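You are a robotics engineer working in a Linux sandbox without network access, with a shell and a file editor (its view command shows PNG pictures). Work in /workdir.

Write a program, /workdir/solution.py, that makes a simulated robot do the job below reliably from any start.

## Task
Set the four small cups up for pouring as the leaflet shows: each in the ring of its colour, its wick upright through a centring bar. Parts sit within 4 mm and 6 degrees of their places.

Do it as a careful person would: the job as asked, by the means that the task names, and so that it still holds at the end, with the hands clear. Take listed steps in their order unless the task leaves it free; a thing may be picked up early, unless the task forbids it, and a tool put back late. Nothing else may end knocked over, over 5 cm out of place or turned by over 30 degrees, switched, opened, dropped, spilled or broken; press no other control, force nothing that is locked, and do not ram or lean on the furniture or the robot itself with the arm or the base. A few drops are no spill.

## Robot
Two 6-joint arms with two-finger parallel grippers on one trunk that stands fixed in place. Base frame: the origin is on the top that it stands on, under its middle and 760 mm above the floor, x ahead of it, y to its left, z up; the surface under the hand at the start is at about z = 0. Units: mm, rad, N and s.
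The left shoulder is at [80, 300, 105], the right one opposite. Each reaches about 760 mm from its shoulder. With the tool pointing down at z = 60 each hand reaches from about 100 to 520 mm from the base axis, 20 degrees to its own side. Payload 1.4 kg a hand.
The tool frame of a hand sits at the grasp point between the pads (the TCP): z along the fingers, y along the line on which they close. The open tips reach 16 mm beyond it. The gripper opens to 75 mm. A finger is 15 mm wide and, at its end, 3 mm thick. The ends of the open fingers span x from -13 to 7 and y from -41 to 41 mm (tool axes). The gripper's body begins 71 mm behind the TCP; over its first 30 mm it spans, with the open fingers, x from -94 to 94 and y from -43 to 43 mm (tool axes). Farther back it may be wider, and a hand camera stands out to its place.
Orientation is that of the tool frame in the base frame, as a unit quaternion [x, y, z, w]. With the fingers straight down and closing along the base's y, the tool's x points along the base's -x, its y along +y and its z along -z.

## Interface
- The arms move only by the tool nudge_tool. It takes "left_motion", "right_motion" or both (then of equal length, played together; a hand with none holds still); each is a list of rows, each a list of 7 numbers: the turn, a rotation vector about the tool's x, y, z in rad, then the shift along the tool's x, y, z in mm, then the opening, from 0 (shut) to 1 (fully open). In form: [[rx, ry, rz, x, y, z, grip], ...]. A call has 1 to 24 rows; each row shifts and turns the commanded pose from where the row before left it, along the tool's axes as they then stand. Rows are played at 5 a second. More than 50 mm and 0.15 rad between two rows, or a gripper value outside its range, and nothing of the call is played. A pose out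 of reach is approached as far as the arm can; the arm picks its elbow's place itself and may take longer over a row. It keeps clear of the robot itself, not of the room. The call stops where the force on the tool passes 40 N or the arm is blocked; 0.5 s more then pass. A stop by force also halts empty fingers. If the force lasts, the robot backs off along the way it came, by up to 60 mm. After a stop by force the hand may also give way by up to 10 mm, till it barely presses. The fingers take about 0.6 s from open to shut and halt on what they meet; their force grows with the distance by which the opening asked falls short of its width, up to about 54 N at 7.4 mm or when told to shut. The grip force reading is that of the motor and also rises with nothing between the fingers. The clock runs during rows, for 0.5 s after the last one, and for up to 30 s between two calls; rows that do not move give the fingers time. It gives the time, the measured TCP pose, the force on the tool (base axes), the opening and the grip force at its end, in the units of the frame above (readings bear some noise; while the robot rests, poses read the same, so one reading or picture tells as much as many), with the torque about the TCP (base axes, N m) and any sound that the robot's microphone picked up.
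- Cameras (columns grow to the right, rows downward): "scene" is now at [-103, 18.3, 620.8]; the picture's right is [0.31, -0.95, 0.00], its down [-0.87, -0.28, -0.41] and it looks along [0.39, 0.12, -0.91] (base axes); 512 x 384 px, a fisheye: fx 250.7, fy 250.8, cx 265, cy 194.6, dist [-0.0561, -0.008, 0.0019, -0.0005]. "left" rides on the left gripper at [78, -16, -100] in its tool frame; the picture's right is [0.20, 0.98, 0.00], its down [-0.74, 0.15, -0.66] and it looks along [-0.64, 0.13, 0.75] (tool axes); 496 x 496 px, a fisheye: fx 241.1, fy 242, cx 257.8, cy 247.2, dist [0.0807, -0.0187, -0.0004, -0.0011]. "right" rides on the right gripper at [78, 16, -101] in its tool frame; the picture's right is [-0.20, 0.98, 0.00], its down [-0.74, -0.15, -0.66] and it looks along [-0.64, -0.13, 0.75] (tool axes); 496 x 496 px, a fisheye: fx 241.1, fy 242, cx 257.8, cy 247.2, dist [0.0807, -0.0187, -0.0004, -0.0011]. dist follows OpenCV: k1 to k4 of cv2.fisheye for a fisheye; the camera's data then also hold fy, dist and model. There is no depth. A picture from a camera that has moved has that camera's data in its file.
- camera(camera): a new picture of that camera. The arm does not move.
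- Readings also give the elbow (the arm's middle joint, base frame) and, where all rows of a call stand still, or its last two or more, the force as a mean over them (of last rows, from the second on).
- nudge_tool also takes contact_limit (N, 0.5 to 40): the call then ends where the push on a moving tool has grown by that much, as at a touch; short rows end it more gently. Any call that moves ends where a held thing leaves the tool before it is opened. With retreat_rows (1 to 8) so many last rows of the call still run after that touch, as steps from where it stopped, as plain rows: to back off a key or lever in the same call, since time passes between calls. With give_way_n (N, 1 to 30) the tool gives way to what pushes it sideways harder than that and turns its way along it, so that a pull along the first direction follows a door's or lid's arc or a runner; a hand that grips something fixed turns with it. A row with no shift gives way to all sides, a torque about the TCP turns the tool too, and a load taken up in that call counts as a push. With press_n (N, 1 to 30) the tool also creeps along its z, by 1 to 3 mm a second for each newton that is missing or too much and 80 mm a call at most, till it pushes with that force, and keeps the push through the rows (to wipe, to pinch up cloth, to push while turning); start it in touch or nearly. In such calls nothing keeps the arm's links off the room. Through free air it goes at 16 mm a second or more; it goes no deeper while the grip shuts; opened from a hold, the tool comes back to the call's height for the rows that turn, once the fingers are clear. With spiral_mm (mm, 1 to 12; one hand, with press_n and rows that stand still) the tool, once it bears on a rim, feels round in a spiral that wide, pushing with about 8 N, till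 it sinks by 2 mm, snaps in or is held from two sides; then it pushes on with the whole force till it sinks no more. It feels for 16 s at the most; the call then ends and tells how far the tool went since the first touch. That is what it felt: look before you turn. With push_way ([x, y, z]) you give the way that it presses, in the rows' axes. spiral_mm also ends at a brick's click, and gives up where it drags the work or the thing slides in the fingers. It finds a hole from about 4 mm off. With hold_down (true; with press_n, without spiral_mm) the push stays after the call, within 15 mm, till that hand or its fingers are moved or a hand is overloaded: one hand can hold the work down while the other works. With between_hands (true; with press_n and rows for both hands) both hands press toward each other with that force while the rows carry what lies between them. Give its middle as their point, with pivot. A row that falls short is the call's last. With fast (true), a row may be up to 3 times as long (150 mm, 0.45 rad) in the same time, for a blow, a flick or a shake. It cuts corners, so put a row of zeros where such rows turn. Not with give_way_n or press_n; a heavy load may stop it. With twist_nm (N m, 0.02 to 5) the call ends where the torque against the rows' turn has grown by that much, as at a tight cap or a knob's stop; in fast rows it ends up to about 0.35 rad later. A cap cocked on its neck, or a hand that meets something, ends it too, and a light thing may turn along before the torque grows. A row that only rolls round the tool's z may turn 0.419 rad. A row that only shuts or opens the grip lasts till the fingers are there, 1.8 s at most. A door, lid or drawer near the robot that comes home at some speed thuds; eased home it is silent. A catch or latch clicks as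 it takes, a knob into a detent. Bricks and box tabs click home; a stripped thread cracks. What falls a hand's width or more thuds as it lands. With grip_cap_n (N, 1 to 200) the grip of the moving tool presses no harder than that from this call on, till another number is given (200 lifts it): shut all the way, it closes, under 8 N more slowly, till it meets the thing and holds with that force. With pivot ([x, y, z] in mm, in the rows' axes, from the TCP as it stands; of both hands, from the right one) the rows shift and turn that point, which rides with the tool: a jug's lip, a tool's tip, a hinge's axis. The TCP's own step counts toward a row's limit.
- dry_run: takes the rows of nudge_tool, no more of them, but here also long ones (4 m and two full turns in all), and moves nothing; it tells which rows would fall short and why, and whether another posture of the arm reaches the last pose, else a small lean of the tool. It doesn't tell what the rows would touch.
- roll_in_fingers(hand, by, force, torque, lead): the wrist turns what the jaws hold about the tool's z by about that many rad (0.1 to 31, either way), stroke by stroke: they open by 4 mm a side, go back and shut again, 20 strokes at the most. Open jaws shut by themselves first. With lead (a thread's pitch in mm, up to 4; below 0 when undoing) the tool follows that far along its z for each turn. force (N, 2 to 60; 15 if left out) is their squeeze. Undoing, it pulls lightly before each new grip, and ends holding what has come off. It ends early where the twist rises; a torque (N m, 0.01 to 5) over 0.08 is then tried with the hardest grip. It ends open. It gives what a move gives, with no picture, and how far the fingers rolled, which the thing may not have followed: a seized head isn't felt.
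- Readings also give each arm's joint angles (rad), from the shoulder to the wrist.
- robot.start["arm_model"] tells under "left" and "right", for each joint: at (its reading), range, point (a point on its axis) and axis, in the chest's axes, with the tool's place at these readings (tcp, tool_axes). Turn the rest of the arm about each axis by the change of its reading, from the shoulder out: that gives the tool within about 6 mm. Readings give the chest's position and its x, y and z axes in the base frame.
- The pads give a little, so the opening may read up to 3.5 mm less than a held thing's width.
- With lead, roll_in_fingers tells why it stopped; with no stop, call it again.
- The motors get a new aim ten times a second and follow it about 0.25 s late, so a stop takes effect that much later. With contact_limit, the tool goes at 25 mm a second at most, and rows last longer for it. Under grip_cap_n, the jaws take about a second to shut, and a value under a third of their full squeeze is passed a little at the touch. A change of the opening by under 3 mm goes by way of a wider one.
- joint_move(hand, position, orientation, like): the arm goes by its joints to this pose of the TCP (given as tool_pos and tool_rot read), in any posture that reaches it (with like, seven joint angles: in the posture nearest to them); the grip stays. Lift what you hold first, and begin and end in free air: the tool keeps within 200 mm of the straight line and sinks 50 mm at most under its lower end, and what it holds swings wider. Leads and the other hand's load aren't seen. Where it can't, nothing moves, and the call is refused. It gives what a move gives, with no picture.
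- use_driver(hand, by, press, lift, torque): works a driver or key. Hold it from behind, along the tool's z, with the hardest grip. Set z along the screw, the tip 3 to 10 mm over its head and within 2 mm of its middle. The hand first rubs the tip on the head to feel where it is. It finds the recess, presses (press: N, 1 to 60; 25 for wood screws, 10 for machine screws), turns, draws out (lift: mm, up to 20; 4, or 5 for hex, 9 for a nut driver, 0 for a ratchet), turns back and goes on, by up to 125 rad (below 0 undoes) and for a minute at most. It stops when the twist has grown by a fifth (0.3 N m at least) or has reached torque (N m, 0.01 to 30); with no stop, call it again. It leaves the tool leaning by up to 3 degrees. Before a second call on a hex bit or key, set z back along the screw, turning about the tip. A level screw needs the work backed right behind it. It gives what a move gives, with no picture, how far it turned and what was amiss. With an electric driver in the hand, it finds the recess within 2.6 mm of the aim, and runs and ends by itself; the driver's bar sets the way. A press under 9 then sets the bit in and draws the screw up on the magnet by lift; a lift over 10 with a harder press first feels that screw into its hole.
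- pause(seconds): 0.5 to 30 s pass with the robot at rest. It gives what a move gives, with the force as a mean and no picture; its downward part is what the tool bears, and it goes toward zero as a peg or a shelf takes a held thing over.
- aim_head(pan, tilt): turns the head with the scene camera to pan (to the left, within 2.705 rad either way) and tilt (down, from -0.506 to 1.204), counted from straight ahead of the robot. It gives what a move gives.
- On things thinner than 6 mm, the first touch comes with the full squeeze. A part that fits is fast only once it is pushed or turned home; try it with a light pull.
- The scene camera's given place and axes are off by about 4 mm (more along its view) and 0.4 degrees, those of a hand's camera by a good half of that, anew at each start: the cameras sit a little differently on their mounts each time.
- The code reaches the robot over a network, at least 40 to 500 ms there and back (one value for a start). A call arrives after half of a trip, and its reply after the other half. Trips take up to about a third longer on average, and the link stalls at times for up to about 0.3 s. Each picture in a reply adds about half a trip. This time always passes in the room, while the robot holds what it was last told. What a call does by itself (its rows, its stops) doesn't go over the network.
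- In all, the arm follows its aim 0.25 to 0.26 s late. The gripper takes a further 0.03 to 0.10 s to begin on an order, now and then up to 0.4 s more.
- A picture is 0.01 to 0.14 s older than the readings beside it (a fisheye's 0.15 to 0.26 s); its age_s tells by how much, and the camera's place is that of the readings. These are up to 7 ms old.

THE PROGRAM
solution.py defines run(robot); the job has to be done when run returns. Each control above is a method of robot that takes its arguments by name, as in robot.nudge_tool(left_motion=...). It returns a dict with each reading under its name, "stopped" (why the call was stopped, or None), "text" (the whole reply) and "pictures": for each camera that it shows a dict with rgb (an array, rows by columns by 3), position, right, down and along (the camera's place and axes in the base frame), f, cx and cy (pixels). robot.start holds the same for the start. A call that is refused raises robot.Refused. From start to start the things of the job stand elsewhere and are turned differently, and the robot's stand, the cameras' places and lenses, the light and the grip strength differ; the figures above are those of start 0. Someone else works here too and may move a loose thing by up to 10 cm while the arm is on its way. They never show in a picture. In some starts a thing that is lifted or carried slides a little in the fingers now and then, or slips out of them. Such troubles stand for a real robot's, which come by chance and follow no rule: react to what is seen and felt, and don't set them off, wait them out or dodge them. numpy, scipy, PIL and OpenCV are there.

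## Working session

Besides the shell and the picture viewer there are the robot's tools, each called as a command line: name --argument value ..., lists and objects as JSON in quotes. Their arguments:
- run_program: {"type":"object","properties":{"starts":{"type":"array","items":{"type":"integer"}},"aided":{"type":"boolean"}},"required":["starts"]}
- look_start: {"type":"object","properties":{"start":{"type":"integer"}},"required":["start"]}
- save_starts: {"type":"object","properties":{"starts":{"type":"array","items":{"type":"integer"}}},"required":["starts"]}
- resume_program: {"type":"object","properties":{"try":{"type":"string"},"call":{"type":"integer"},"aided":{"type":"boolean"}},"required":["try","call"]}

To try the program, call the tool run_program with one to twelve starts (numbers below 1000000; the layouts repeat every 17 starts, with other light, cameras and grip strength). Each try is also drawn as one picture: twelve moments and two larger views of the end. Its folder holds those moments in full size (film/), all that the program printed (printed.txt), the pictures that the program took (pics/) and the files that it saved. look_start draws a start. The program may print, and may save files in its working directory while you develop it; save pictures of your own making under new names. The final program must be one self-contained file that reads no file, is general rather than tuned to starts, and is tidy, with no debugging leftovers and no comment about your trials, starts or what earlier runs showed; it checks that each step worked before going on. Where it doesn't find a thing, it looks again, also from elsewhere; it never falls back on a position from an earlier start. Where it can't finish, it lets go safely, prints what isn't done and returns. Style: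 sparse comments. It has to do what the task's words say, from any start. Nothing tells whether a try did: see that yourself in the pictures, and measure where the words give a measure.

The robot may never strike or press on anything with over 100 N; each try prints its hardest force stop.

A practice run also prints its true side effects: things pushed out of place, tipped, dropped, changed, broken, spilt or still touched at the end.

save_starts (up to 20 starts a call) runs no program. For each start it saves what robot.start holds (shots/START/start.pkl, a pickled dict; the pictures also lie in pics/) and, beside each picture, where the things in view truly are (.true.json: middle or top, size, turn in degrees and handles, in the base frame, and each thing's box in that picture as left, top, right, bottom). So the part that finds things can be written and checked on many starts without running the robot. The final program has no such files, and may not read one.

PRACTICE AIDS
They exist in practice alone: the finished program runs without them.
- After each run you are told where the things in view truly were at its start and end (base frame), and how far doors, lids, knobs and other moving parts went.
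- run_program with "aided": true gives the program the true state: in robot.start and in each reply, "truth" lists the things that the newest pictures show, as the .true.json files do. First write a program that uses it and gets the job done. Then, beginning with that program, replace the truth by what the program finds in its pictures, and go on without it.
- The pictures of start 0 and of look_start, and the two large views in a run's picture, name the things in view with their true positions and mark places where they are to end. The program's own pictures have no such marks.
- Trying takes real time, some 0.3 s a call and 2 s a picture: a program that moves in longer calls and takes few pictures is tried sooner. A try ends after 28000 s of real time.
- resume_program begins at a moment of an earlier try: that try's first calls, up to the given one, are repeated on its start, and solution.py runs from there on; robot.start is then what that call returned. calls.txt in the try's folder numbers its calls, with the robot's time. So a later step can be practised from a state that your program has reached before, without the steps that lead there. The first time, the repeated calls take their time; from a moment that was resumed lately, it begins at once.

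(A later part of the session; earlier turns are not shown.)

```bash
cd /workdir && cat src/c_things.py src/d_arm.py
```

```text
# ---------------------------------------------------------------- things

def grasps_at(point, pitches, contact, price):
    """Tool poses in a thing's frame that put a point of the tool on a point of the thing, and their prices."""
    return tool_pose(point, 0, pitches) @ shift(-np.asarray(contact, float)), np.full(len(pitches), price)


def joined(*tables):
    return tuple(map(np.concatenate, zip(*tables)))


class Thing:
    """A model: middle, hull, resting poses, a coarse score in a picture and edges for a fine fit.

    A loose thing also has grasps with prices, turns that leave it the same, openings before and after a grip, its force and width,
    its place in a ring, the height to hover over that, and stays: ways to let go of it, each with how it then lies.
    """
    rests = np.eye(4)[None]
    turns = turn(Z, np.arange(0, 360, 15))
    spread = np.array([4, 4, 0, 8, 8, 10])
    T, sure, ring, tries = None, False, None, 0

    @property
    def centre(self):
        return apply(self.T, self.middle)

    @property
    def outline(self):
        return apply(self.T, self.hull)

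    def squared(self, T):
        """The pose of a leaning round thing, turned about its own axis until its y is level."""
        return T @ turn(Z, heading(T[2, :2])) if T[2, 2] < 0.995 and len(self.turns) > 2 else T

    def likelihood(self, T):
        up = T[..., 2, None, :3]
        return -0.06 * ramp(angle(up, self.rests[:, 2, :3]).min(-1), 0, 10)


def facing(T, view):
    """Round things turned about their own z so that x points toward the camera, and the camera in that frame."""
    eye = ((view.eye - T[:, :3, 3])[:, None] @ T[:, :3, :3])[:, 0]
    return T @ turn(Z, heading(eye)), np.c_[np.hypot(eye[:, 0], eye[:, 1]), np.zeros(len(eye)), eye[:, 2]]


class Jig(Thing):
    name, seed, middle, spread = "jig", "green", np.zeros(3), np.array([6, 6, 0, 0, 0, 5])
    rings = {colour: RING_STEP * np.array([*corner, 0]) for colour, corner in RINGS.items()}
    hull = box((-JIG_HALF, -JIG_HALF, -JIG_TOP), (JIG_HALF, JIG_HALF, 0), 64)
    spots = rings["green"] + circle(24) * (RING_R - 4)

    def score(self, view, T):
        found = [view.probe(colour, apply(T, at + circle(12) * (RING_R - 4))) for colour, at in self.rings.items()]
        (inner, seen), (outer, also) = (view.probe("shade", apply(T, np.vstack([at + circle(10) * r for at in self.rings.values()])))
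                                        for r in (POCKET_R - 3, POCKET_R + 5))
        pockets = (np.tanh(inner - outer) * seen * also).mean(-1)
        return 0.6 * np.mean([(value * seen).mean(-1) for value, seen in found], 0) + 0.5 * pockets

    def edges(self, eye):
        out, sides = circle(40), np.repeat([X, -X, Y, -Y], 12, 0)
        border = (JIG_HALF - 0.4) * (sides + np.cross(Z, sides) * np.tile(np.linspace(-0.85, 0.85, 12), 4)[:, None])
        groups = [(border - 0.4 * Z, np.cross(Z, sides), sides, None, 0.4)]
        for colour, at in self.rings.items():
            groups += [(at + out * RING_R, np.cross(Z, out), out if colour in ("orange", "green") else -out, "wood", 1.0),
                       (at + out * RIM_R - RIM_Z * Z, np.cross(Z, out), out, "shade", 0.3)]
        return groups


class Board(Thing):
    name, seed, middle, spread = "board", "slate", np.zeros(3), np.array([15, 15, 0, 0, 0, 8])
    hull = box((*-BOARD_HALF, -BOARD_TOP), (*BOARD_HALF, 0), 70)
    spots = grid(np.linspace(-0.8, 0.8, 5), np.linspace(-0.8, 0.8, 5), [0]) * [*BOARD_HALF, 0]
    out = np.repeat([X, -X, Y, -Y], 14, 0)
    border = (out + np.cross(Z, out) * np.tile(np.linspace(-0.92, 0.92, 14), 4)[:, None]) * [*BOARD_HALF, 0]

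    def score(self, view, T):
        inner, seen = view.probe("slate", apply(T, np.vstack([self.border[::2] - 7 * self.out[::2], self.spots])))
        outer, also = view.probe("slate", apply(T, self.border[::2] + 9 * self.out[::2]))
        return ((1.5 * inner - 0.5) * seen).mean(-1) - 0.7 * (outer * also).mean(-1)

    def edges(self, eye):
        return [(self.border, np.cross(Z, self.out), self.out, "slate", 1.0)]


class Cup(Thing):
    middle = CUP_H / 2 * Z
    taper = (CUP_MOUTH - CUP_FOOT) / CUP_H
    rests = turn(Y, [0, 0, 83, 83, 83, 180, 17, 57])
    hull = np.vstack([circle(20) * r + h * Z for r, h in
                      np.linspace((CUP_FOOT + 0.4, 0), (CUP_MOUTH + 0.4, CUP_H), 4)])
    spots = hull[20:60]
    grasps, prices = joined(*[grasps_at(height * Z, np.arange(-180, 180, 7.5), [-3, 0, 0], price)
                              for height, price in ((47, 0), (36, 0.4), (22, 1.5))])
    opening, parting, force, widths = FULL, FULL, 3.5, (30, 66)
    place, hover = -POCKET * Z, POCKET + 12
    stays = [(R, R) for R in (np.eye(4), *turn(Z, np.arange(0, 360, 45)) @ turn(Y, 83))]
    least_score, least_support = 0.25, 0.44

    def __init__(self, colour):
        self.colour = self.seed = colour
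        self.name = colour + " cup"

    def wall(self, degrees, height):
        out = spin(turn(Z, degrees), X)
        return out * (CUP_FOOT + self.taper * height)[..., None] + height[..., None] * Z, unit(out - self.taper * Z)

    def score(self, view, T):
        T, eye = facing(T, view)
        P, normal = self.wall(*grid([-70, -42, -14, 14, 42, 70], [5, 21, 38, 54]).T)
        tint, seen = view.probe(self.colour, apply(T, P))
        wall = np.maximum(dot(unit(eye[:, None] - P), normal), 0) * (tint - 0.45) * seen
        above = eye[:, 2, None, None] > CUP_H / 2
        P = np.vstack([circle(8), circle(3) * 0.4]) * np.where(above, CUP_MOUTH - 4, CUP_FOOT - 4) + above * CUP_H * Z
        pale, seen = view.probe("pale", apply(T, P))
        end = np.abs(unit(eye[:, None] - P)[..., 2]) * (pale - 0.6) * seen
        return 2.5 * wall.mean(-1) + end.mean(-1) * np.where(above[:, 0, 0], 0.9, 0.5)

    def edges(self, eye):
        out = circle(44)
        along = np.cross(Z, out)
        limit = (CUP_FOOT + self.taper * eye[2]) / (np.hypot(*eye[:2]) + 1e-6)
        front = out @ unit(eye * [1, 1, 0]) > limit + 0.08
        back = out @ unit(eye * [1, 1, 0]) < limit - 0.08
        bead = out * CUP_MOUTH + (CUP_H - CUP_BEAD) * Z
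        side = unit(np.cross(eye - bead, along))
        side *= np.sign(dot(side, out * np.sign(eye[2] - CUP_H) - front[:, None] * Z))[:, None]
        rim, foot = bead + CUP_BEAD * side, out * CUP_FOOT
        groups = [(rim[front], along[front], -side[front], self.colour, 1.0),
                  (foot[front], along[front], -Z, self.colour, 0.7)]
        if eye[2] > CUP_H:
            groups.append((rim[~front], along[~front], side[~front], None, 1.0))
        if eye[2] < 0:
            groups.append((foot[back], along[back], out[back], None, 0.7))
        if abs(limit) < 0.8:
            P, normal = self.wall(*grid(heading(eye) + np.degrees(np.arccos(limit)) * np.array([-1, 1]),
                                        np.linspace(4, 50, 9)).T)
            groups.append((P, unit(Z + self.taper * normal), normal, self.colour, 1.0))
        return groups


class Wick(Thing):
    name, seed, middle = "wick", "thin", WICK_H / 2 * Z
    rests = turn(Y, [0, 0, 0, 95.7])
    spots = np.linspace(10, WICK_H, 20)[:, None] * Z
    hull = np.vstack([circle(12) * TAB_R, *[circle(3) * WICK_R + P for P in spots[::-2]]])
    grasps, prices = joined(grasps_at(73 * Z, np.arange(-30, 61, 5), [2, 0, 8], 0),
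                            grasps_at(80 * Z, np.arange(-60, 61, 7.5), [2, 0, 11], 1),
                            grasps_at(28 * Z, np.r_[-80:-34:5, 35:81:5], [2, 0, 12.8], 1))
    opening, parting, force, widths = 24, 20, 12, (0, 8)
    place, hover = (CUP_FLOOR - POCKET) * Z, CUP_H + 8
    stays = [(np.eye(4), np.eye(4))]
    least_score, least_support = 0.45, 0.45

    def score(self, view, T):
        T, eye = facing(T, view)
        stem = np.r_[np.linspace(12, WICK_H - 2, 12), WICK_H + 5, WICK_H + 9][:, None] * Z
        gap = (WICK_R + 2.2 * np.linalg.norm(eye, axis=1) / view.focal[0])[:, None, None] * Y
        middle, seen = view.probe(view.rgb, apply(T, stem))
        sides = [view.probe(view.rgb, apply(T, stem + k * gap))[0] for k in (-1, 1)]
        line = (np.tanh(ridge(middle, *sides) / 0.16) - 0.15) * seen
        inner, seen = view.probe(view.rgb, apply(T, circle(8) * (TAB_R - 3)))
        outer = view.probe(view.rgb, apply(T, circle(8) * (TAB_R + 3)))[0]
        tab = np.tanh(np.linalg.norm(inner - outer, axis=-1) / (outer.mean(-1) + 25) / 0.2) * seen
        return 0.8 * line[:, :12].mean(-1) - 0.15 * line[:, 12:].mean(-1) + 0.35 * np.sort(tab)[:, :6].mean(-1)

    def edges(self, eye):
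        across, out = unit(np.cross(eye, Z)), circle(24)
        return [(np.linspace(14, WICK_H - 3, 24)[:, None] * Z, Z, across, "ridge", 1.0),
                (WICK_H * Z[None] - unit(eye * [1, 1, 0]) * WICK_R / 2, across, Z, None, 3.0),
                (out * TAB_R + 0.3 * Z, np.cross(Z, out), out, None, 0.6)]


class Bar(Thing):
    name, seed, middle = "bar", "wood spots", np.array([0, 0, 6.0])
    rests = turn(X, [0, 0, 0, 0, 90, 180])
    spots = grid(np.linspace(-34, 34, 18), [-3, 3], [7])
    profile = np.array([[-BAR_L, 0, BAR_H], [BAR_L, 0, BAR_H], [BAR_L, 0, BOSS_H], [BOSS_L, 0, BOSS_H],
                        [BOSS_L, 0, 0], [-BOSS_L, 0, 0], [-BOSS_L, 0, BOSS_H], [-BAR_L, 0, BOSS_H]])
    hull = np.vstack([grid(np.linspace(-BAR_L, BAR_L, 9), [-BAR_W, BAR_W], [BOSS_H, BAR_H]),
                      grid(np.linspace(-BOSS_L, BOSS_L, 7), [-BAR_W, BAR_W], [0])])
    turns = turn(Z, [0, 180])
    grasps, prices = joined(*[grasps_at([5 + 8.5 * np.tan(np.radians(pitch)) + aside, 0, 2], [pitch],
                                        [7 if pitch >= 0 else 5.5, 0, 16 if pitch >= 0 else 18], abs(aside) / 12)
                              for pitch in np.arange(-10, 46, 5) for aside in (0, -14, 12)])
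    edgewise = grasps_at([-3, 0, 1], np.arange(0, 41, 8), [7, 0, 16], 0.5)
    grasps, prices = joined((grasps, prices), *[(shift(6 * Z) @ R @ G, price) for R, (G, price) in zip(
        turn(X, -90) @ turns, [edgewise] * 2)])
    opening, parting, force, widths = 32, 25, 15, (6, 20)
    place, hover = (CUP_H - POCKET - BOSS_H) * Z, WICK_H + CUP_FLOOR + BOSS_H - CUP_H + 9
    stays = [(R @ turn(X, tip), R) for R in turn(Z, np.arange(0, 360, 30)) for tip in (0, 33)]
    least_score, least_support = 0.5, 0.42

    def score(self, view, T):
        eye = unit(((view.eye - apply(T, self.middle))[:, None] @ T[:, :3, :3]))
        across = unit(np.cross(eye, X))
        blur = 1.6 * np.linalg.norm(view.eye - T[:, :3, 3], axis=1)[:, None, None] / view.focal[0] + 0.5
        half = (np.abs(across) @ [0, BAR_W, 4.8])[..., None]
        axis = np.linspace(-32, 32, 8)[:, None] * X + 6.3 * Z
        ends = np.array([[-1], [1]]) * X
        stretch = blur / np.maximum(np.linalg.norm(eye[..., 1:], axis=-1, keepdims=True), 0.3) + 3 * np.abs(eye[..., :1])
        steps = []
        for P, out, gap in ((axis + across * half, across, blur), (axis - across * half, -across, blur),
                            (ends * BAR_L + 7 * Z, ends, stretch)):
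            inner, seen = view.probe("wood", apply(T, P - gap * out))
            outer, also = view.probe("wood", apply(T, P + gap * out))
            steps.append((np.tanh(2 * (inner - outer)) * seen * also).mean(-1))
        face = np.where(eye[..., 2:] > 0, BAR_H, 0) * Z
        shade, seen = view.probe("shade", apply(T, face + np.array([0, -10, 10])[:, None] * X))
        hole = np.tanh(shade[:, 0] - shade[:, 1:].max(-1)) * seen.min(-1) * ramp(np.abs(eye[:, 0, 2]), 0.1, 0.4)
        return 0.2 * (steps[0] + steps[1]) + 0.2 * np.minimum(steps[0], steps[1]) + 0.25 * steps[2] + 0.3 * hole

    def edges(self, eye):
        corners = self.profile
        runs = np.roll(corners, -1, 0) - corners
        normals = unit(np.cross(runs, Y))
        lines = [(corner + k * BAR_W * Y, run, normal, k * Y)
                 for corner, run, normal in zip(corners, runs, normals) for k in (-1, 1)]
        lines += [(corners[i] - BAR_W * Y, 2 * BAR_W * Y, normals[i], normals[i - 1]) for i in (0, 1, 2, 4, 5, 7)]
        rows = []
        for start, run, first, second in lines:
            count = int(np.ceil(np.linalg.norm(run) / 3.5))
            rows += [(start + run * (i + 0.5) / count, unit(run), first, second) for i in range(count)]
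        P, along, first, second = np.swapaxes(rows, 0, 1)
        sight = unit(eye - P)
        way = np.abs(P + np.arange(2, 20, 2)[:, None, None] * sight - BAR_H * Z)
        sunk = (P + np.arange(2, 20, 2)[:, None, None] * sight)[..., 2] < BAR_H
        hidden = (sunk & (way[..., 1] < BAR_W) & (way[..., 0] < BAR_L)
                  & (way[..., 2] < np.where(way[..., 0] < BOSS_L, BAR_H, BAR_H - BOSS_H))).any(0)
        one, two = dot(sight, first), dot(sight, second)
        outline = (one * two < 0) & ~hidden
        crease = (np.minimum(one, two) > 0.2) & ~hidden
        out = circle(14)
        groups = [(P[outline], along[outline], (first + second)[outline], "wood", 1.0),
                  (P[crease], along[crease], first[crease], None, 0.3)]
        if abs(unit(eye - self.middle)[2]) > 0.25:
            hole = out * HOLE_R + BAR_H * Z if eye[2] > 0 else out * FUNNEL_R
            groups.append((hole, np.cross(Z, out), out, "shade", 0.8))
        return groups


class Fingers(Thing):
    """The outer edges and ends of the open fingers, by which a camera's place on its hand is found."""
    middle = np.zeros(3)
    edge = np.linspace([8.4, 38.6, 13], [8.4, 43.2, -12], 12)
    end = np.array([[5.6, 39.0, 16]])

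    def edges(self, eye):
        along = unit(self.edge[-1] - self.edge[0])
        return [group for k in (1, -1) for group in (
            (self.edge * [1, k, 1], along * [1, k, 1], k * Y, "shade", 1.0),
            (self.end * [1, k, 1], Y, Z, "shade", 4.0))]
# ---------------------------------------------------------------- arms

class Setback(Exception):
    """A step did not work; the job goes on from what the cameras show."""


class Arm:
    """An arm whose readings are corrected by a calibration and whose commands run ahead of its friction."""

    def __init__(self, robot, hand):
        self.robot, self.hand = robot, hand
        self.chain = Chain(robot.start, hand)
        self.mount = MOUNTS[hand]
        self.errors = np.array([np.zeros(6), np.zeros(6), GIVE])
        self.gains = np.array([-np.ones(6), np.ones(6)])
        self.opening = FULL
        self.read(robot.start)
        self.command = self.reading
        self.home = self.chain.inverse(tool_pose(self.chain.base + [20, 250 * SIDE[hand], 215], 85 * SIDE[hand], 20))
        self.other = None

    def read(self, reply):
        self.reading = np.array(reply[self.hand + "_joint angles"])[JOINTS]
        self.width = reply[self.hand + "_width"]

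    def load(self, q):
        T, points, axes = self.chain.links(q)
        return dot(np.cross(apply(T, [-30, 0, -110])[..., None, :] - points, -Z), axes) / 400

    def bend(self, q, errors=None):
        """True joint angles minus the motors' ones: an offset and a sag under the hand's weight."""
        offset, sag, _ = self.errors if errors is None else errors
        return offset + sag * self.load(q)

    def motors_for(self, q):
        return q - self.bend(q - self.bend(q))

    @property
    def motors(self):
        return self.reading + self.errors[2] * (self.command - self.reading)

    @property
    def joints(self):
        return self.motors + self.bend(self.motors)

    @property
    def tool(self):
        return self.chain.forward(self.joints)

    def solve(self, T):
        """Joint angles for tool poses, and their margin to the limits, a stretched elbow and the upper arm."""
        chain = self.chain
        q = chain.inverse(T)
        swing = turn(chain.axis[0], np.degrees(np.nan_to_num(q[..., 0]) - chain.zero[0]))
        lift = turn(chain.axis[1], np.degrees(np.nan_to_num(q[..., 1]) - chain.zero[1]))
        upper = unit(spin(swing @ lift, chain.point[2] - chain.point[1]))
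        camera = apply(T, self.mount[:3, 3] - 10 * Z) - chain.base - spin(swing, chain.point[1] - chain.base)
        gap = np.linalg.norm(camera - upper * np.maximum(dot(camera, upper), 0)[..., None], axis=-1)
        return q, np.min([chain.margin(q - self.errors[0]) - 0.04, chain.margin(q), np.nan_to_num(q[..., 2]) - 0.42,
                          (gap - 58) / 100], 0)

    def outline(self, q):
        """Convex parts that cover the whole arm."""
        T, points, _ = self.chain.links(q)
        points[0] = self.chain.base
        ball = 52 * unit(box((-1, -1, -1), (1, 1, 1), 1))
        links = [np.vstack([a + ball, b + ball]) for a, b in zip(points, points[1:])]
        return links + [apply(T, P) for P in hand_parts(self.hand, self.width)]

    def play(self, rows, **options):
        for first in range(0, len(rows), 24):
            reply = self.robot.nudge_tool(**{self.hand + "_motion": rows[first:first + 24]}, **options)
            self.read(reply)
            if reply["stopped"]:
                self.command = self.reading
                raise Setback(f"the {self.hand} arm stopped: {reply['stopped']}")

    def grip(self, *openings, **options):
        self.opening = openings[-1]
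        self.play([[0] * 6 + [float(opening / FULL)] for opening in openings], **options)

    def spaced(self, path, step):
        """Joint angles along a path, about step mm apart and closer at its ends."""
        T = self.chain.forward(path)
        lengths = np.maximum(np.linalg.norm(np.diff(T[:, :3, 3], axis=0), axis=1),
                             330 * np.abs(np.diff(path, axis=0)).max(1))
        way = np.r_[0, np.cumsum(lengths + 1e-6)]
        t = np.linspace(0, 1, int(np.ceil(way[-1] / step)) + 1)
        t = 0.4 * t + 0.6 * t * t * (3 - 2 * t)
        return np.stack([np.interp(t * way[-1], way, column) for column in path.T], 1)

    def move(self, *legs, opening=None):
        """Follows legs, each true joint angles and a step in mm a row, slowing between them."""
        at, lead, commands = self.motors, self.command - self.motors, [self.command]
        for path, step in legs:
            aims = self.spaced(np.vstack([at, self.motors_for(np.atleast_2d(path))]), step)
            moving = np.ptp(aims, axis=0) > 0.0012
            friction = LEAD[0] + LEAD[1] * np.abs(self.load(aims))
            lead = np.clip(lead, *0.6 * self.gains * friction[0])
            for i, way in enumerate(np.diff(aims, axis=0) * moving):
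                lead = np.select([way < 0, way > 0], self.gains * friction[i + 1], lead)
                commands += [at + np.clip(lead, *0.8 * self.gains * friction[0])] * (i == 0) + [aims[i + 1] + lead]
            at = aims[-1]
        self.opening = self.opening if opening is None else opening
        self.command = commands[-1]
        self.play(self.rows(commands + commands[-1:]))
        felt = np.clip((self.command - self.motors) / friction[-1], -1.9, 1.9)
        self.gains += 0.55 * (felt - self.gains) * [way < 0, way > 0]

    def rows(self, commands):
        rows = []
        for a, b in zip(commands, commands[1:]):
            for parts in range(1, 9):
                T = self.chain.forward(np.linspace(a, b, parts + 1))
                D = inv(T[:-1]) @ T[1:]
                steps = np.c_[rotvec(D), D[:, :3, 3], np.full(parts, self.opening / FULL)]
                if np.linalg.norm(steps[:, :3], axis=1).max() < 0.147 and np.linalg.norm(steps[:, 3:6], axis=1).max() < 49:
                    break
            rows += steps.tolist()
        return rows

    def line(self, target):
        """Joint angles on the straight way to a tool pose."""
        T = self.tool
        t = np.linspace(0, 1, 7)[1:, None]
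        way = pose(t * rotvec(target @ inv(T))) @ pose(rotvec(T))
        way[:, :3, 3] = T[:3, 3] + t * (target - T)[:3, 3]
        q, margin = self.solve(way)
        if margin.min() < -0.04:
            raise Setback(f"out of the {self.hand} arm's reach")
        return q

    def miss(self, target, point):
        return apply(self.tool, point) - apply(target, point)

    def aim(self, target, point, tolerance):
        """Small moves until a point of the tool is where the target pose puts it."""
        for _ in range(3):
            if np.linalg.norm(self.miss(target, point) * [1, 1, 0.6]) < tolerance:
                return
            self.move((self.line(target), 8))

    def rise(self, T, heights, way=Z, point=np.zeros(3), aside=0):
        """Joint angles above a tool pose, as far as the arm reaches; where it must, the tool leans out about a point."""
        leans = np.arange(0, 56, 1.5)
        side = np.cross(unit((T[:3, 3] - self.chain.base) * [1, 1, 0]), Z)
        q, margin = self.solve(shift(heights[:, None] * way + aside)[:, None] @ about(apply(T, point), turn(side, leans)) @ T)
        path, lean = [], 0
        for options, fits in zip(q, margin > np.minimum(heights / 600 - 0.02, 0.05)[:, None]):
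            if not fits[lean:].any():
                break
            lean += np.argmax(fits[lean:])
            path.append(options[lean])
        return np.reshape(path, (-1, 6))

    def look(self):
        view = View(self.robot.camera(camera=self.hand)["pictures"][self.hand], self.tool @ self.mount)
        return view, view.without([apply(self.tool, P) for P in hand_parts(self.hand, self.width)[:4]], 3)


def whitening(fit, eye):
    """Weighs a pose's error, taken in its own frame, by the spread of its fit and the sway of the camera."""
    axes = np.kron(np.eye(2), fit.T[:3, :3])
    sway = 0.0025 * np.vstack([np.cross(np.eye(3), fit.T[:3, 3] - eye).T, np.eye(3)])
    spread = 2 * inv(fit.information) + sway @ sway.T + np.diag([0.3] * 3 + [0] * 3)
    return np.linalg.cholesky(inv(axes.T @ spread @ axes)).T


def calibrate(arms, shots, jig):
    """Fits both arms' errors and the jig's pose to pictures of the jig.

    shots holds for each arm: readings, commands, and the jig's fit in the camera's frame with its whitening.
    """
    spread = np.r_[[0.04] * 6, 0.001, 0.015, 0.015, 0.035, 0.015, 0.005, 0.1, [0.04] * 3, 0.08, 0.08, [0.005] * 3, [0.6] * 3]

    def unpack(x):
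        fitted = []
        for arm, v in zip(arms, x[3:].reshape(len(arms), -1) * spread):
            fitted.append((arm.errors + v[:18].reshape(3, 6), about(12 * Z, pose(v[18:21], v[21:])) @ arm.mount))
        return shift([6 * x[0], 6 * x[1], 0]) @ jig @ turn(Z, 2 * x[2]), fitted

    def residuals(x):
        T, fitted = unpack(x)
        parts = [x]
        for arm, (errors, mount), own in zip(arms, fitted, shots):
            reading, command, seen, whiten = map(np.array, zip(*own))
            q = reading + errors[2] * (command - reading)
            miss = inv(T) @ arm.chain.forward(q + arm.bend(q, errors)) @ mount @ seen
            parts.append((whiten @ np.c_[miss[:, :3, 3], rotvec(miss)][..., None]).ravel())
        return np.concatenate(parts)

    result = least_squares(residuals, np.zeros(3 + len(arms) * len(spread)), loss="soft_l1", f_scale=3)
    jig, fitted = unpack(result.x)
    for arm, (errors, mount) in zip(arms, fitted):
        arm.errors, arm.mount = errors, mount
    return jig
```

```bash
cd /workdir && cat src/e_room.py src/f_world.py src/g_plan.py
```

```text
# ---------------------------------------------------------------- height maps

CELL, CORNER, CELLS = 2.0, np.array([-200.0, -950.0]), np.array([500, 950])


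def lookup(heights, P):
    i = np.clip(((P[..., :2] - CORNER) / CELL + 0.5).astype(int), 0, CELLS - 1)
    return heights[i[..., 0], i[..., 1]]


def raster(parts):
    """A height map of convex parts, each painted over the earlier ones at the height of its top."""
    heights = np.zeros(CELLS, np.float32)
    for P in parts:
        outline = cv2.convexHull(np.int32(np.round((P[:, 1::-1] - CORNER[::-1]) / CELL * 16)))
        cv2.fillConvexPoly(heights, outline, float(P[:, 2].max()), shift=4)
    return heights


def disc(radius):
    return cv2.getStructuringElement(cv2.MORPH_ELLIPSE, (2 * radius + 1,) * 2)


def clutter_in(view, known):
    """How high unknown things may rise. The table is what no sharp edge in the view cuts off from a known thing."""
    view = view.without([thing.outline for thing in known], 4)
    smooth = np.log(cv2.medianBlur(cv2.morphologyEx(view.rgb, cv2.MORPH_CLOSE, disc(1)), 5) + 15)
    slope = np.hypot(*(np.linalg.norm(cv2.Sobel(smooth, -1, k, 1 - k), axis=-1) for k in (0, 1))) / 8
    edges = cv2.dilate(np.uint8((slope > 0.06) & (view.open > 0)), disc(5))
    regions = cv2.connectedComponents(1 - edges, connectivity=4)[1]
    u, v = np.int32(np.clip(view.project(np.array([thing.centre for thing in known])), 0, np.array(edges.shape[::-1]) - 1)).T
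    odd = 1 - cv2.dilate(np.uint8(np.isin(regions, regions[v, u]) & (regions > 0)), disc(6))
    odd = np.float32(cv2.morphologyEx(odd, cv2.MORPH_OPEN, disc(2)))
    P = grid(*[CORNER[k] + CELL * np.arange(0, CELLS[k], 2) for k in (0, 1)], [0])
    inside = [view.probe(odd, P + z * Z)[0] > 0.5 for z in range(0, 300, 15)]
    heights = 15 * np.cumprod(inside, 0).sum(0).reshape(CELLS // 2)
    return cv2.dilate(np.float32(heights).repeat(2, 0).repeat(2, 1), disc(3))


def way_up(T):
    """The direction nearest to straight up in which the fingers slide off what is between them."""
    return unit(Z - T[..., 2, 1, None] * T[..., :3, 1])


class Room:
    """What a hand has to keep clear of."""

    def __init__(self, parts, clutter):
        heights = raster(sorted(parts, key=lambda P: P[:, 2].max()))
        self.near, self.wide, self.far = (cv2.dilate(heights, disc(radius)) for radius in (1, 3, 8))
        self.clutter = clutter

    def intrusion(self, P):
        return (lookup(self.clutter, P) > np.maximum(P[..., 2], 0)).mean(-1)

    def rate(self, arm, tools, opening, hover, slant):
        """Costs of tool poses: infinite out of reach, in collision or with the jaws slanted by more than slant."""
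        flat = tools.reshape(-1, 4, 4)
        costs = np.full(len(flat), np.inf)
        fit = np.flatnonzero((flat[:, 2, 2] < -0.25) & (np.abs(flat[:, 2, 1]) < np.sin(np.radians(slant))))
        if len(fit):
            q, margin = arm.solve(flat[fit])
            margin = np.minimum(margin, arm.solve(shift(hover * way_up(flat[fit])) @ flat[fit])[1])
            fit, q, margin = fit[margin > 0], q[margin > 0], margin[margin > 0]
        parts = hand_parts(arm.hand, opening)
        fingers, hand = np.vstack(parts[:2]), np.vstack(parts[2:])
        for first in range(0, len(fit), 1000):
            some = slice(first, first + 1000)
            T = flat[fit[some]]
            P, Q = apply(T, fingers), apply(T, hand)
            gap = np.minimum((P[..., 2] - lookup(self.near, P)).min(1), (Q[..., 2] - lookup(self.wide, Q)).min(1) - 7)
            P = np.hstack([P, Q])
            beside = lookup(self.far, P)
            cost = (np.minimum(40 * (ramp(beside - P[..., 2], -12, 0) * (beside > BOARD_TOP + 3)).mean(1), 2.5)
                    + 30 * self.intrusion(P) + 2 * ramp(-gap, -1, 2) + 1.5 * ramp(-margin[some], -0.12, 0)
                    + (angle(T[:, :3, 2], -Z) / 42) ** 3 + 3 * np.abs(T[:, 2, 1]) + 0.25 * np.abs(q[some, 5]))
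            costs[fit[some]] = np.where(gap > -2.5, cost, np.inf)
        return costs.reshape(tools.shape[:-2])
# ---------------------------------------------------------------- what is where

class World:
    """The things of the job, where they were last seen, and the search for them in pictures."""

    def __init__(self, bases):
        self.rng = np.random.default_rng(0)
        self.bases = np.array(bases)
        self.jig, self.boards = Jig(), []
        self.cups, self.wicks, self.bars = [Cup(c) for c in RINGS], [Wick() for _ in RINGS], [Bar() for _ in RINGS]
        self.stages = self.cups, self.wicks, self.bars
        self.loose = self.cups + self.wicks + self.bars
        self.clutter = self.depth = np.zeros(CELLS, np.float32)
        self.held = None

    def known(self, *besides):
        return [thing for thing in (self.jig, *self.boards, *self.loose)
                if thing.T is not None and thing is not self.held and thing not in besides]

    def seated(self, ring):
        return [thing for thing in self.loose if thing.ring == ring]

    def place(self, thing, ring):
        return self.jig.T @ shift(self.jig.rings[ring] + thing.place)

    def move_jig(self, T):
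        for thing in self.known(self.jig, *self.boards):
            if thing.ring or (np.abs(apply(inv(self.jig.T), thing.centre)[:2]) < JIG_HALF).all():
                thing.T = T @ inv(self.jig.T) @ thing.T
        self.jig.T = T

    def map_clutter(self, view):
        self.clutter = clutter_in(view, self.known())
        self.depth = CELL * cv2.distanceTransform(np.uint8(self.clutter > 0), cv2.DIST_L2, 3)

    def settler(self, thing):
        """A function that lowers or lifts poses of a thing until it touches what is below."""
        parts = []
        if thing in self.loose:
            parts = [slab.outline for slab in (*self.boards, self.jig)]
            parts += [apply(self.jig.T, at + circle(16) * (POCKET_R + 2) - POCKET * Z) for at in self.jig.rings.values()]
            for cup in self.cups:
                if cup.ring and cup is not thing:
                    parts += [cup.outline, apply(cup.T, circle(16) * (CUP_MOUTH - 4) + CUP_FLOOR * Z)]
        ground = raster(parts)

        def settle(T):
            P = apply(T, thing.hull)
            return shift((lookup(ground, P) - P[..., 2]).max(-1)[..., None] * Z) @ T
        return settle

    def toward(self, thing, view):
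        """A view without what stands between the camera and a thing."""
        far = np.linalg.norm(thing.centre - view.eye) if thing in self.loose else np.inf
        others = [other for other in self.known(thing) if other.sure and other.outline[:, 2].max() > thing.outline[:, 2].min() + 3]
        around = [other for other in others if np.linalg.norm((other.centre - thing.centre)[:2]) < 20 and far < np.inf]
        view = view.without([other.outline for other in others
                             if other not in around and np.linalg.norm(other.centre - view.eye) < far])
        view.holes = [(apply(self.jig.T, at), POCKET_R + 1) for at in self.jig.rings.values()] * (thing in self.cups)
        if thing in self.wicks:
            view.holes = [(apply(other.T, CUP_H * Z), CUP_MOUTH - 3) for other in around if other in self.cups]
            view.holes += [(apply(other.T, BAR_H * Z), 5) for other in around if other in self.bars]
        if thing in self.cups:
            view = view.without([other.outline for other in around if other in self.bars])
        return view

    def refine(self, thing, views, T):
        """The edge fit of a resting thing, tried again level if it is nearly so."""
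        fit = fit_one(thing, views, T, np.array([8, 8, 2.5, 4, 4, 6]))
        ups = thing.rests[:, 2, :3] if isinstance(thing, Bar) else thing.rests[:1, 2, :3]
        up = ups[np.argmin(angle(ups, fit.T[2, :3]))]
        if angle(up, fit.T[2, :3]) < 4.5:
            level = about(apply(fit.T, thing.middle), align(spin(fit.T, up), Z)) @ fit.T
            settled = self.settler(thing)(level)
            level = settled if abs(settled[2, 3] - level[2, 3]) < 5 else level
            return fit_one(thing, views, level, np.array([6, 6, 1.5, 0.5, 0.5, 5]), reaches=(4, 3, 2, 2))
        return fit

    def plausible(self, P):
        """Whether loose things can be at these points: within reach, and neither on the robot nor deep in clutter."""
        reach = np.linalg.norm(P[..., None, :] - self.bases, axis=-1).min(-1)
        return (reach < 580) & (reach > 55) & (np.linalg.norm(P[..., :2], axis=-1) > 55) & (lookup(self.depth, P) < 60)

    def candidates(self, thing, view, near, radius):
        """Distinct poses at which a thing may lie, with their scores, best first."""
        settle = self.settler(thing)
        T = propose(thing, view, near, radius, self.rng, settle, 12000)
        if thing in self.loose:
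            T = T[self.plausible(apply(T, thing.middle))]
        if not len(T):
            return []
        T, scores = climb(thing, [view], T, thing.spread, self.rng, settle)
        centres, found = apply(T, thing.middle), []
        for i in range(len(T)):
            if all(np.linalg.norm(centres[i] - centres[j]) > 12 or abs(T[i, :3, 2] @ T[j, :3, 2]) < 0.9 for j in found):
                found.append(i)
        return [(T[i], scores[i]) for i in found]

    def search(self, thing, view, near, radius):
        """Looks for a loose thing round a point, leaving out those that are accounted for."""
        others = [other for other in self.known(thing) if other.sure]
        view = view.without([other.outline for other in others if not (thing in self.wicks and other in self.cups)])
        view.holes = [(apply(cup.T, CUP_H * Z), CUP_MOUTH - 3) for cup in self.cups if cup.ring and thing in self.wicks]
        fits = [(self.refine(thing, [view], T), score) for T, score in self.candidates(thing, view, near, radius)[:5]
                if score > thing.least_score]
        fits = [(fit.support + 0.5 * score, fit.T) for fit, score in fits 
                if fit.support > thing.least_support + 0.04 and fit.seen > 0.5 and self.plausible(apply(fit.T, thing.middle))]
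        if fits:
            thing.T, thing.sure = max(fits, key=lambda fit: fit[0])[1], True
        return bool(fits)

    def nudged(self, thing, view, T):
        """The best coarse pose of a thing that lies as at T, up to a finger's width away."""
        x = self.rng.normal(size=(1500, 6)) * [7, 7, 2, 0.5, 0.5, 3]
        tries = about(apply(T, thing.middle), pose(np.radians(x[:, 3:]), x[:, :3])) @ T
        return climb(thing, [view], tries, np.array([2, 2, 0.5, 1, 1, 2]), self.rng, keep=10, rounds=5)[0][0]

    def track(self, thing, view):
        """Updates a thing that lies about where it was; says whether it does."""
        view = self.toward(thing, view)
        if thing in self.boards:
            fit = fit_one(thing, [view], thing.T, np.array([4, 4, 0.5, 0.2, 0.2, 1]))
            good = fit.support > 0.4 and fit.seen > 0.25
        else:
            fit = max((self.refine(thing, [view], T) for T in (thing.T, self.nudged(thing, view, thing.T))),
                      key=lambda fit: fit.support)
            good = fit.support > thing.least_support and fit.seen > 0.45
        if good:
            thing.T = fit.T
        return good

    def track_jig(self, view):
        """Fits the jig with the cups that sit in it, and searches for it if it has been moved."""
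        def attempt(T):
            sights = [(self.jig, np.eye(4), self.toward(self.jig, view))]
            sights += [(cup, inv(self.jig.T) @ self.place(cup, cup.ring), self.toward(cup, view)) for cup in self.cups if cup.ring]
            fit = fit_edges(sights, T, np.array([3, 3, 1.5, 0.4, 0.4, 1]))
            return fit.T if fit.support > 0.4 and fit.seen > 0.1 else None

        before = self.jig.T
        T = attempt(before)
        if T is None:
            for guess, _ in self.candidates(self.jig, view, before[:3, 3], 160)[:2]:
                self.move_jig(guess)
                T = attempt(guess) if T is None else T
        self.move_jig(before if T is None else T)
        return T is not None

    def refresh(self, view, *besides):
        """Updates the boards and the unplaced things that a view shows from close by."""
        for thing in self.boards + [thing for thing in self.known(*besides) if thing.sure and not thing.ring]:
            if np.linalg.norm(thing.centre - view.eye) < 350 and view.probe("pale", thing.outline)[1].mean() > 0.3:
                self.track(thing, view)
# ---------------------------------------------------------------- planning

Plan = namedtuple("Plan", "cost arm tool outcome final")
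STAY_PRICE = 3.0


class Planner:
    """Chooses arms and grasps that take a thing to its place, if need be by way of stays on the boards."""

    def __init__(self, world, arms, thing, ring):
        self.world, self.arms, self.thing, self.ring = world, arms, thing, ring
        self.stays = None

    def room(self, arm, ring=None):
        besides = self.thing, *[other for other in self.world.seated(ring) if ring and isinstance(self.thing, Bar)]
        return room_for(arm, self.world, besides)

    def rate(self, arm, poses, grasps, releasing, ring=None):
        """Tool poses and their costs by pose, turn and grasp."""
        tools = (poses[:, None] @ self.thing.turns)[:, :, None] @ grasps
        hover = self.thing.hover if ring else 30
        opening, slant = (self.thing.parting, 60) if releasing else (self.thing.opening, 21)
        return tools, self.room(arm, ring).rate(arm, tools, opening, min(hover, 45), slant)

    def finishing(self, arm, grasps):
        if self.ring is None:
            return np.full(len(grasps), np.inf)
        return self.rate(arm, self.world.place(self.thing, self.ring)[None], grasps, True, self.ring)[1].min((0, 1))

    def work_out_stays(self):
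        """Poses to let go at, the resting poses they lead to, the cost from there on, and that of getting there."""
        thing, settle = self.thing, self.world.settler(self.thing)
        taken = self.room(self.arms[0]).far
        spots = np.vstack([apply(board.T, grid([-52, 0, 52], [-81, -27, 27, 81], [0])) for board in self.world.boards])
        spots = [spot for spot in spots if (lookup(taken, spot + grid(*[np.linspace(-36, 36, 7)] * 2, [0])) < BOARD_TOP + 3).all()]
        if not spots:
            raise Setback("no room on the boards")
        poses = shift(spots)[:, None, None] @ np.array(thing.stays) @ shift(-thing.middle)
        releases, outcomes = np.swapaxes(settle(poses.reshape(-1, 2, 4, 4)), 0, 1)
        releases[:, 2, 3] += 5 * (angle(releases[:, :3, 2], outcomes[:, :3, 2]) > 1)
        leave, take = (np.array([self.rate(arm, T, thing.grasps, releasing)[1].min(1) for arm in self.arms])
                       for T, releasing in ((releases, True), (outcomes, False)))
        onward = np.array([self.finishing(arm, thing.grasps) for arm in self.arms])
        for _ in range(3):
            values = STAY_PRICE + (take + thing.prices + (onward[:, None] if self.ring else 0)).min((0, 2))
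            onward = np.minimum(onward, (leave + values[:, None]).min(1))
        self.stays = releases, outcomes, values, onward

    def pick(self, like=None):
        """The best grasp of the thing as it lies, with a liking for that of an earlier plan."""
        thing, plans = self.thing, []
        for k, arm in enumerate(self.arms):
            tools, costs = self.rate(arm, thing.squared(thing.T)[None], thing.grasps, False)
            costs = costs + thing.prices + (self.stays[3][k] if self.stays else self.finishing(arm, thing.grasps))
            if like:
                costs += (arm is not like.arm) + np.minimum(np.linalg.norm(tools[..., :3, :3] - like.tool[:3, :3], axis=(-1, -2)) * 2, 1)
            best = np.unravel_index(np.argmin(costs), costs.shape)
            plans.append(Plan(costs[best], arm, tools[best], None, False))
        plan = min(plans, key=lambda plan: plan.cost)
        if plan.cost > STAY_PRICE + 2 and not self.stays:
            self.work_out_stays()
            return self.pick(like)
        return plan

    def put(self, arm, seat, like=None):
        """The best tool pose to let go at, for a thing that sits in the fingers at seat."""
        options = [(self.world.place(self.thing, self.ring)[None],) * 2 + (np.zeros(1), self.ring)] if self.ring else []
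        options += [(*self.stays[:3], None)] if self.stays else []
        plan = Plan(np.inf, arm, None, None, False)
        for releases, outcomes, values, ring in options:
            tools, costs = self.rate(arm, releases, inv(seat)[None], True, ring)
            costs = costs + values[:, None, None]
            if like:
                costs += np.minimum(np.linalg.norm((tools - like.tool)[..., :3, :] * [2, 2, 2, 0.02], axis=(-1, -2)), 1.5)
            best = np.unravel_index(np.argmin(costs), costs.shape)
            if costs[best] < plan.cost:
                plan = Plan(costs[best], arm, tools[best], outcomes[best[0]], bool(ring))
        if plan.cost > STAY_PRICE + 2 and not self.stays:
            self.work_out_stays()
            return self.put(arm, seat, like)
        return plan


def room_for(arm, world, besides=()):
    """The room as one arm finds it: the things, the mast, both arms' bases and the other arm."""
    parts = [thing.outline for thing in world.known(*besides)] + arm.other.outline(arm.other.home)
    parts += [circle(16) * 32 + 600 * Z, circle(16) * 50 + 14 * Z]
    for base in world.bases:
        parts += [base + circle(16) * 38 + [8, 0, 140], base + box((-38, -102, 0), (38, 102, 8), 300)]
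    return Room(parts, world.clutter)
```

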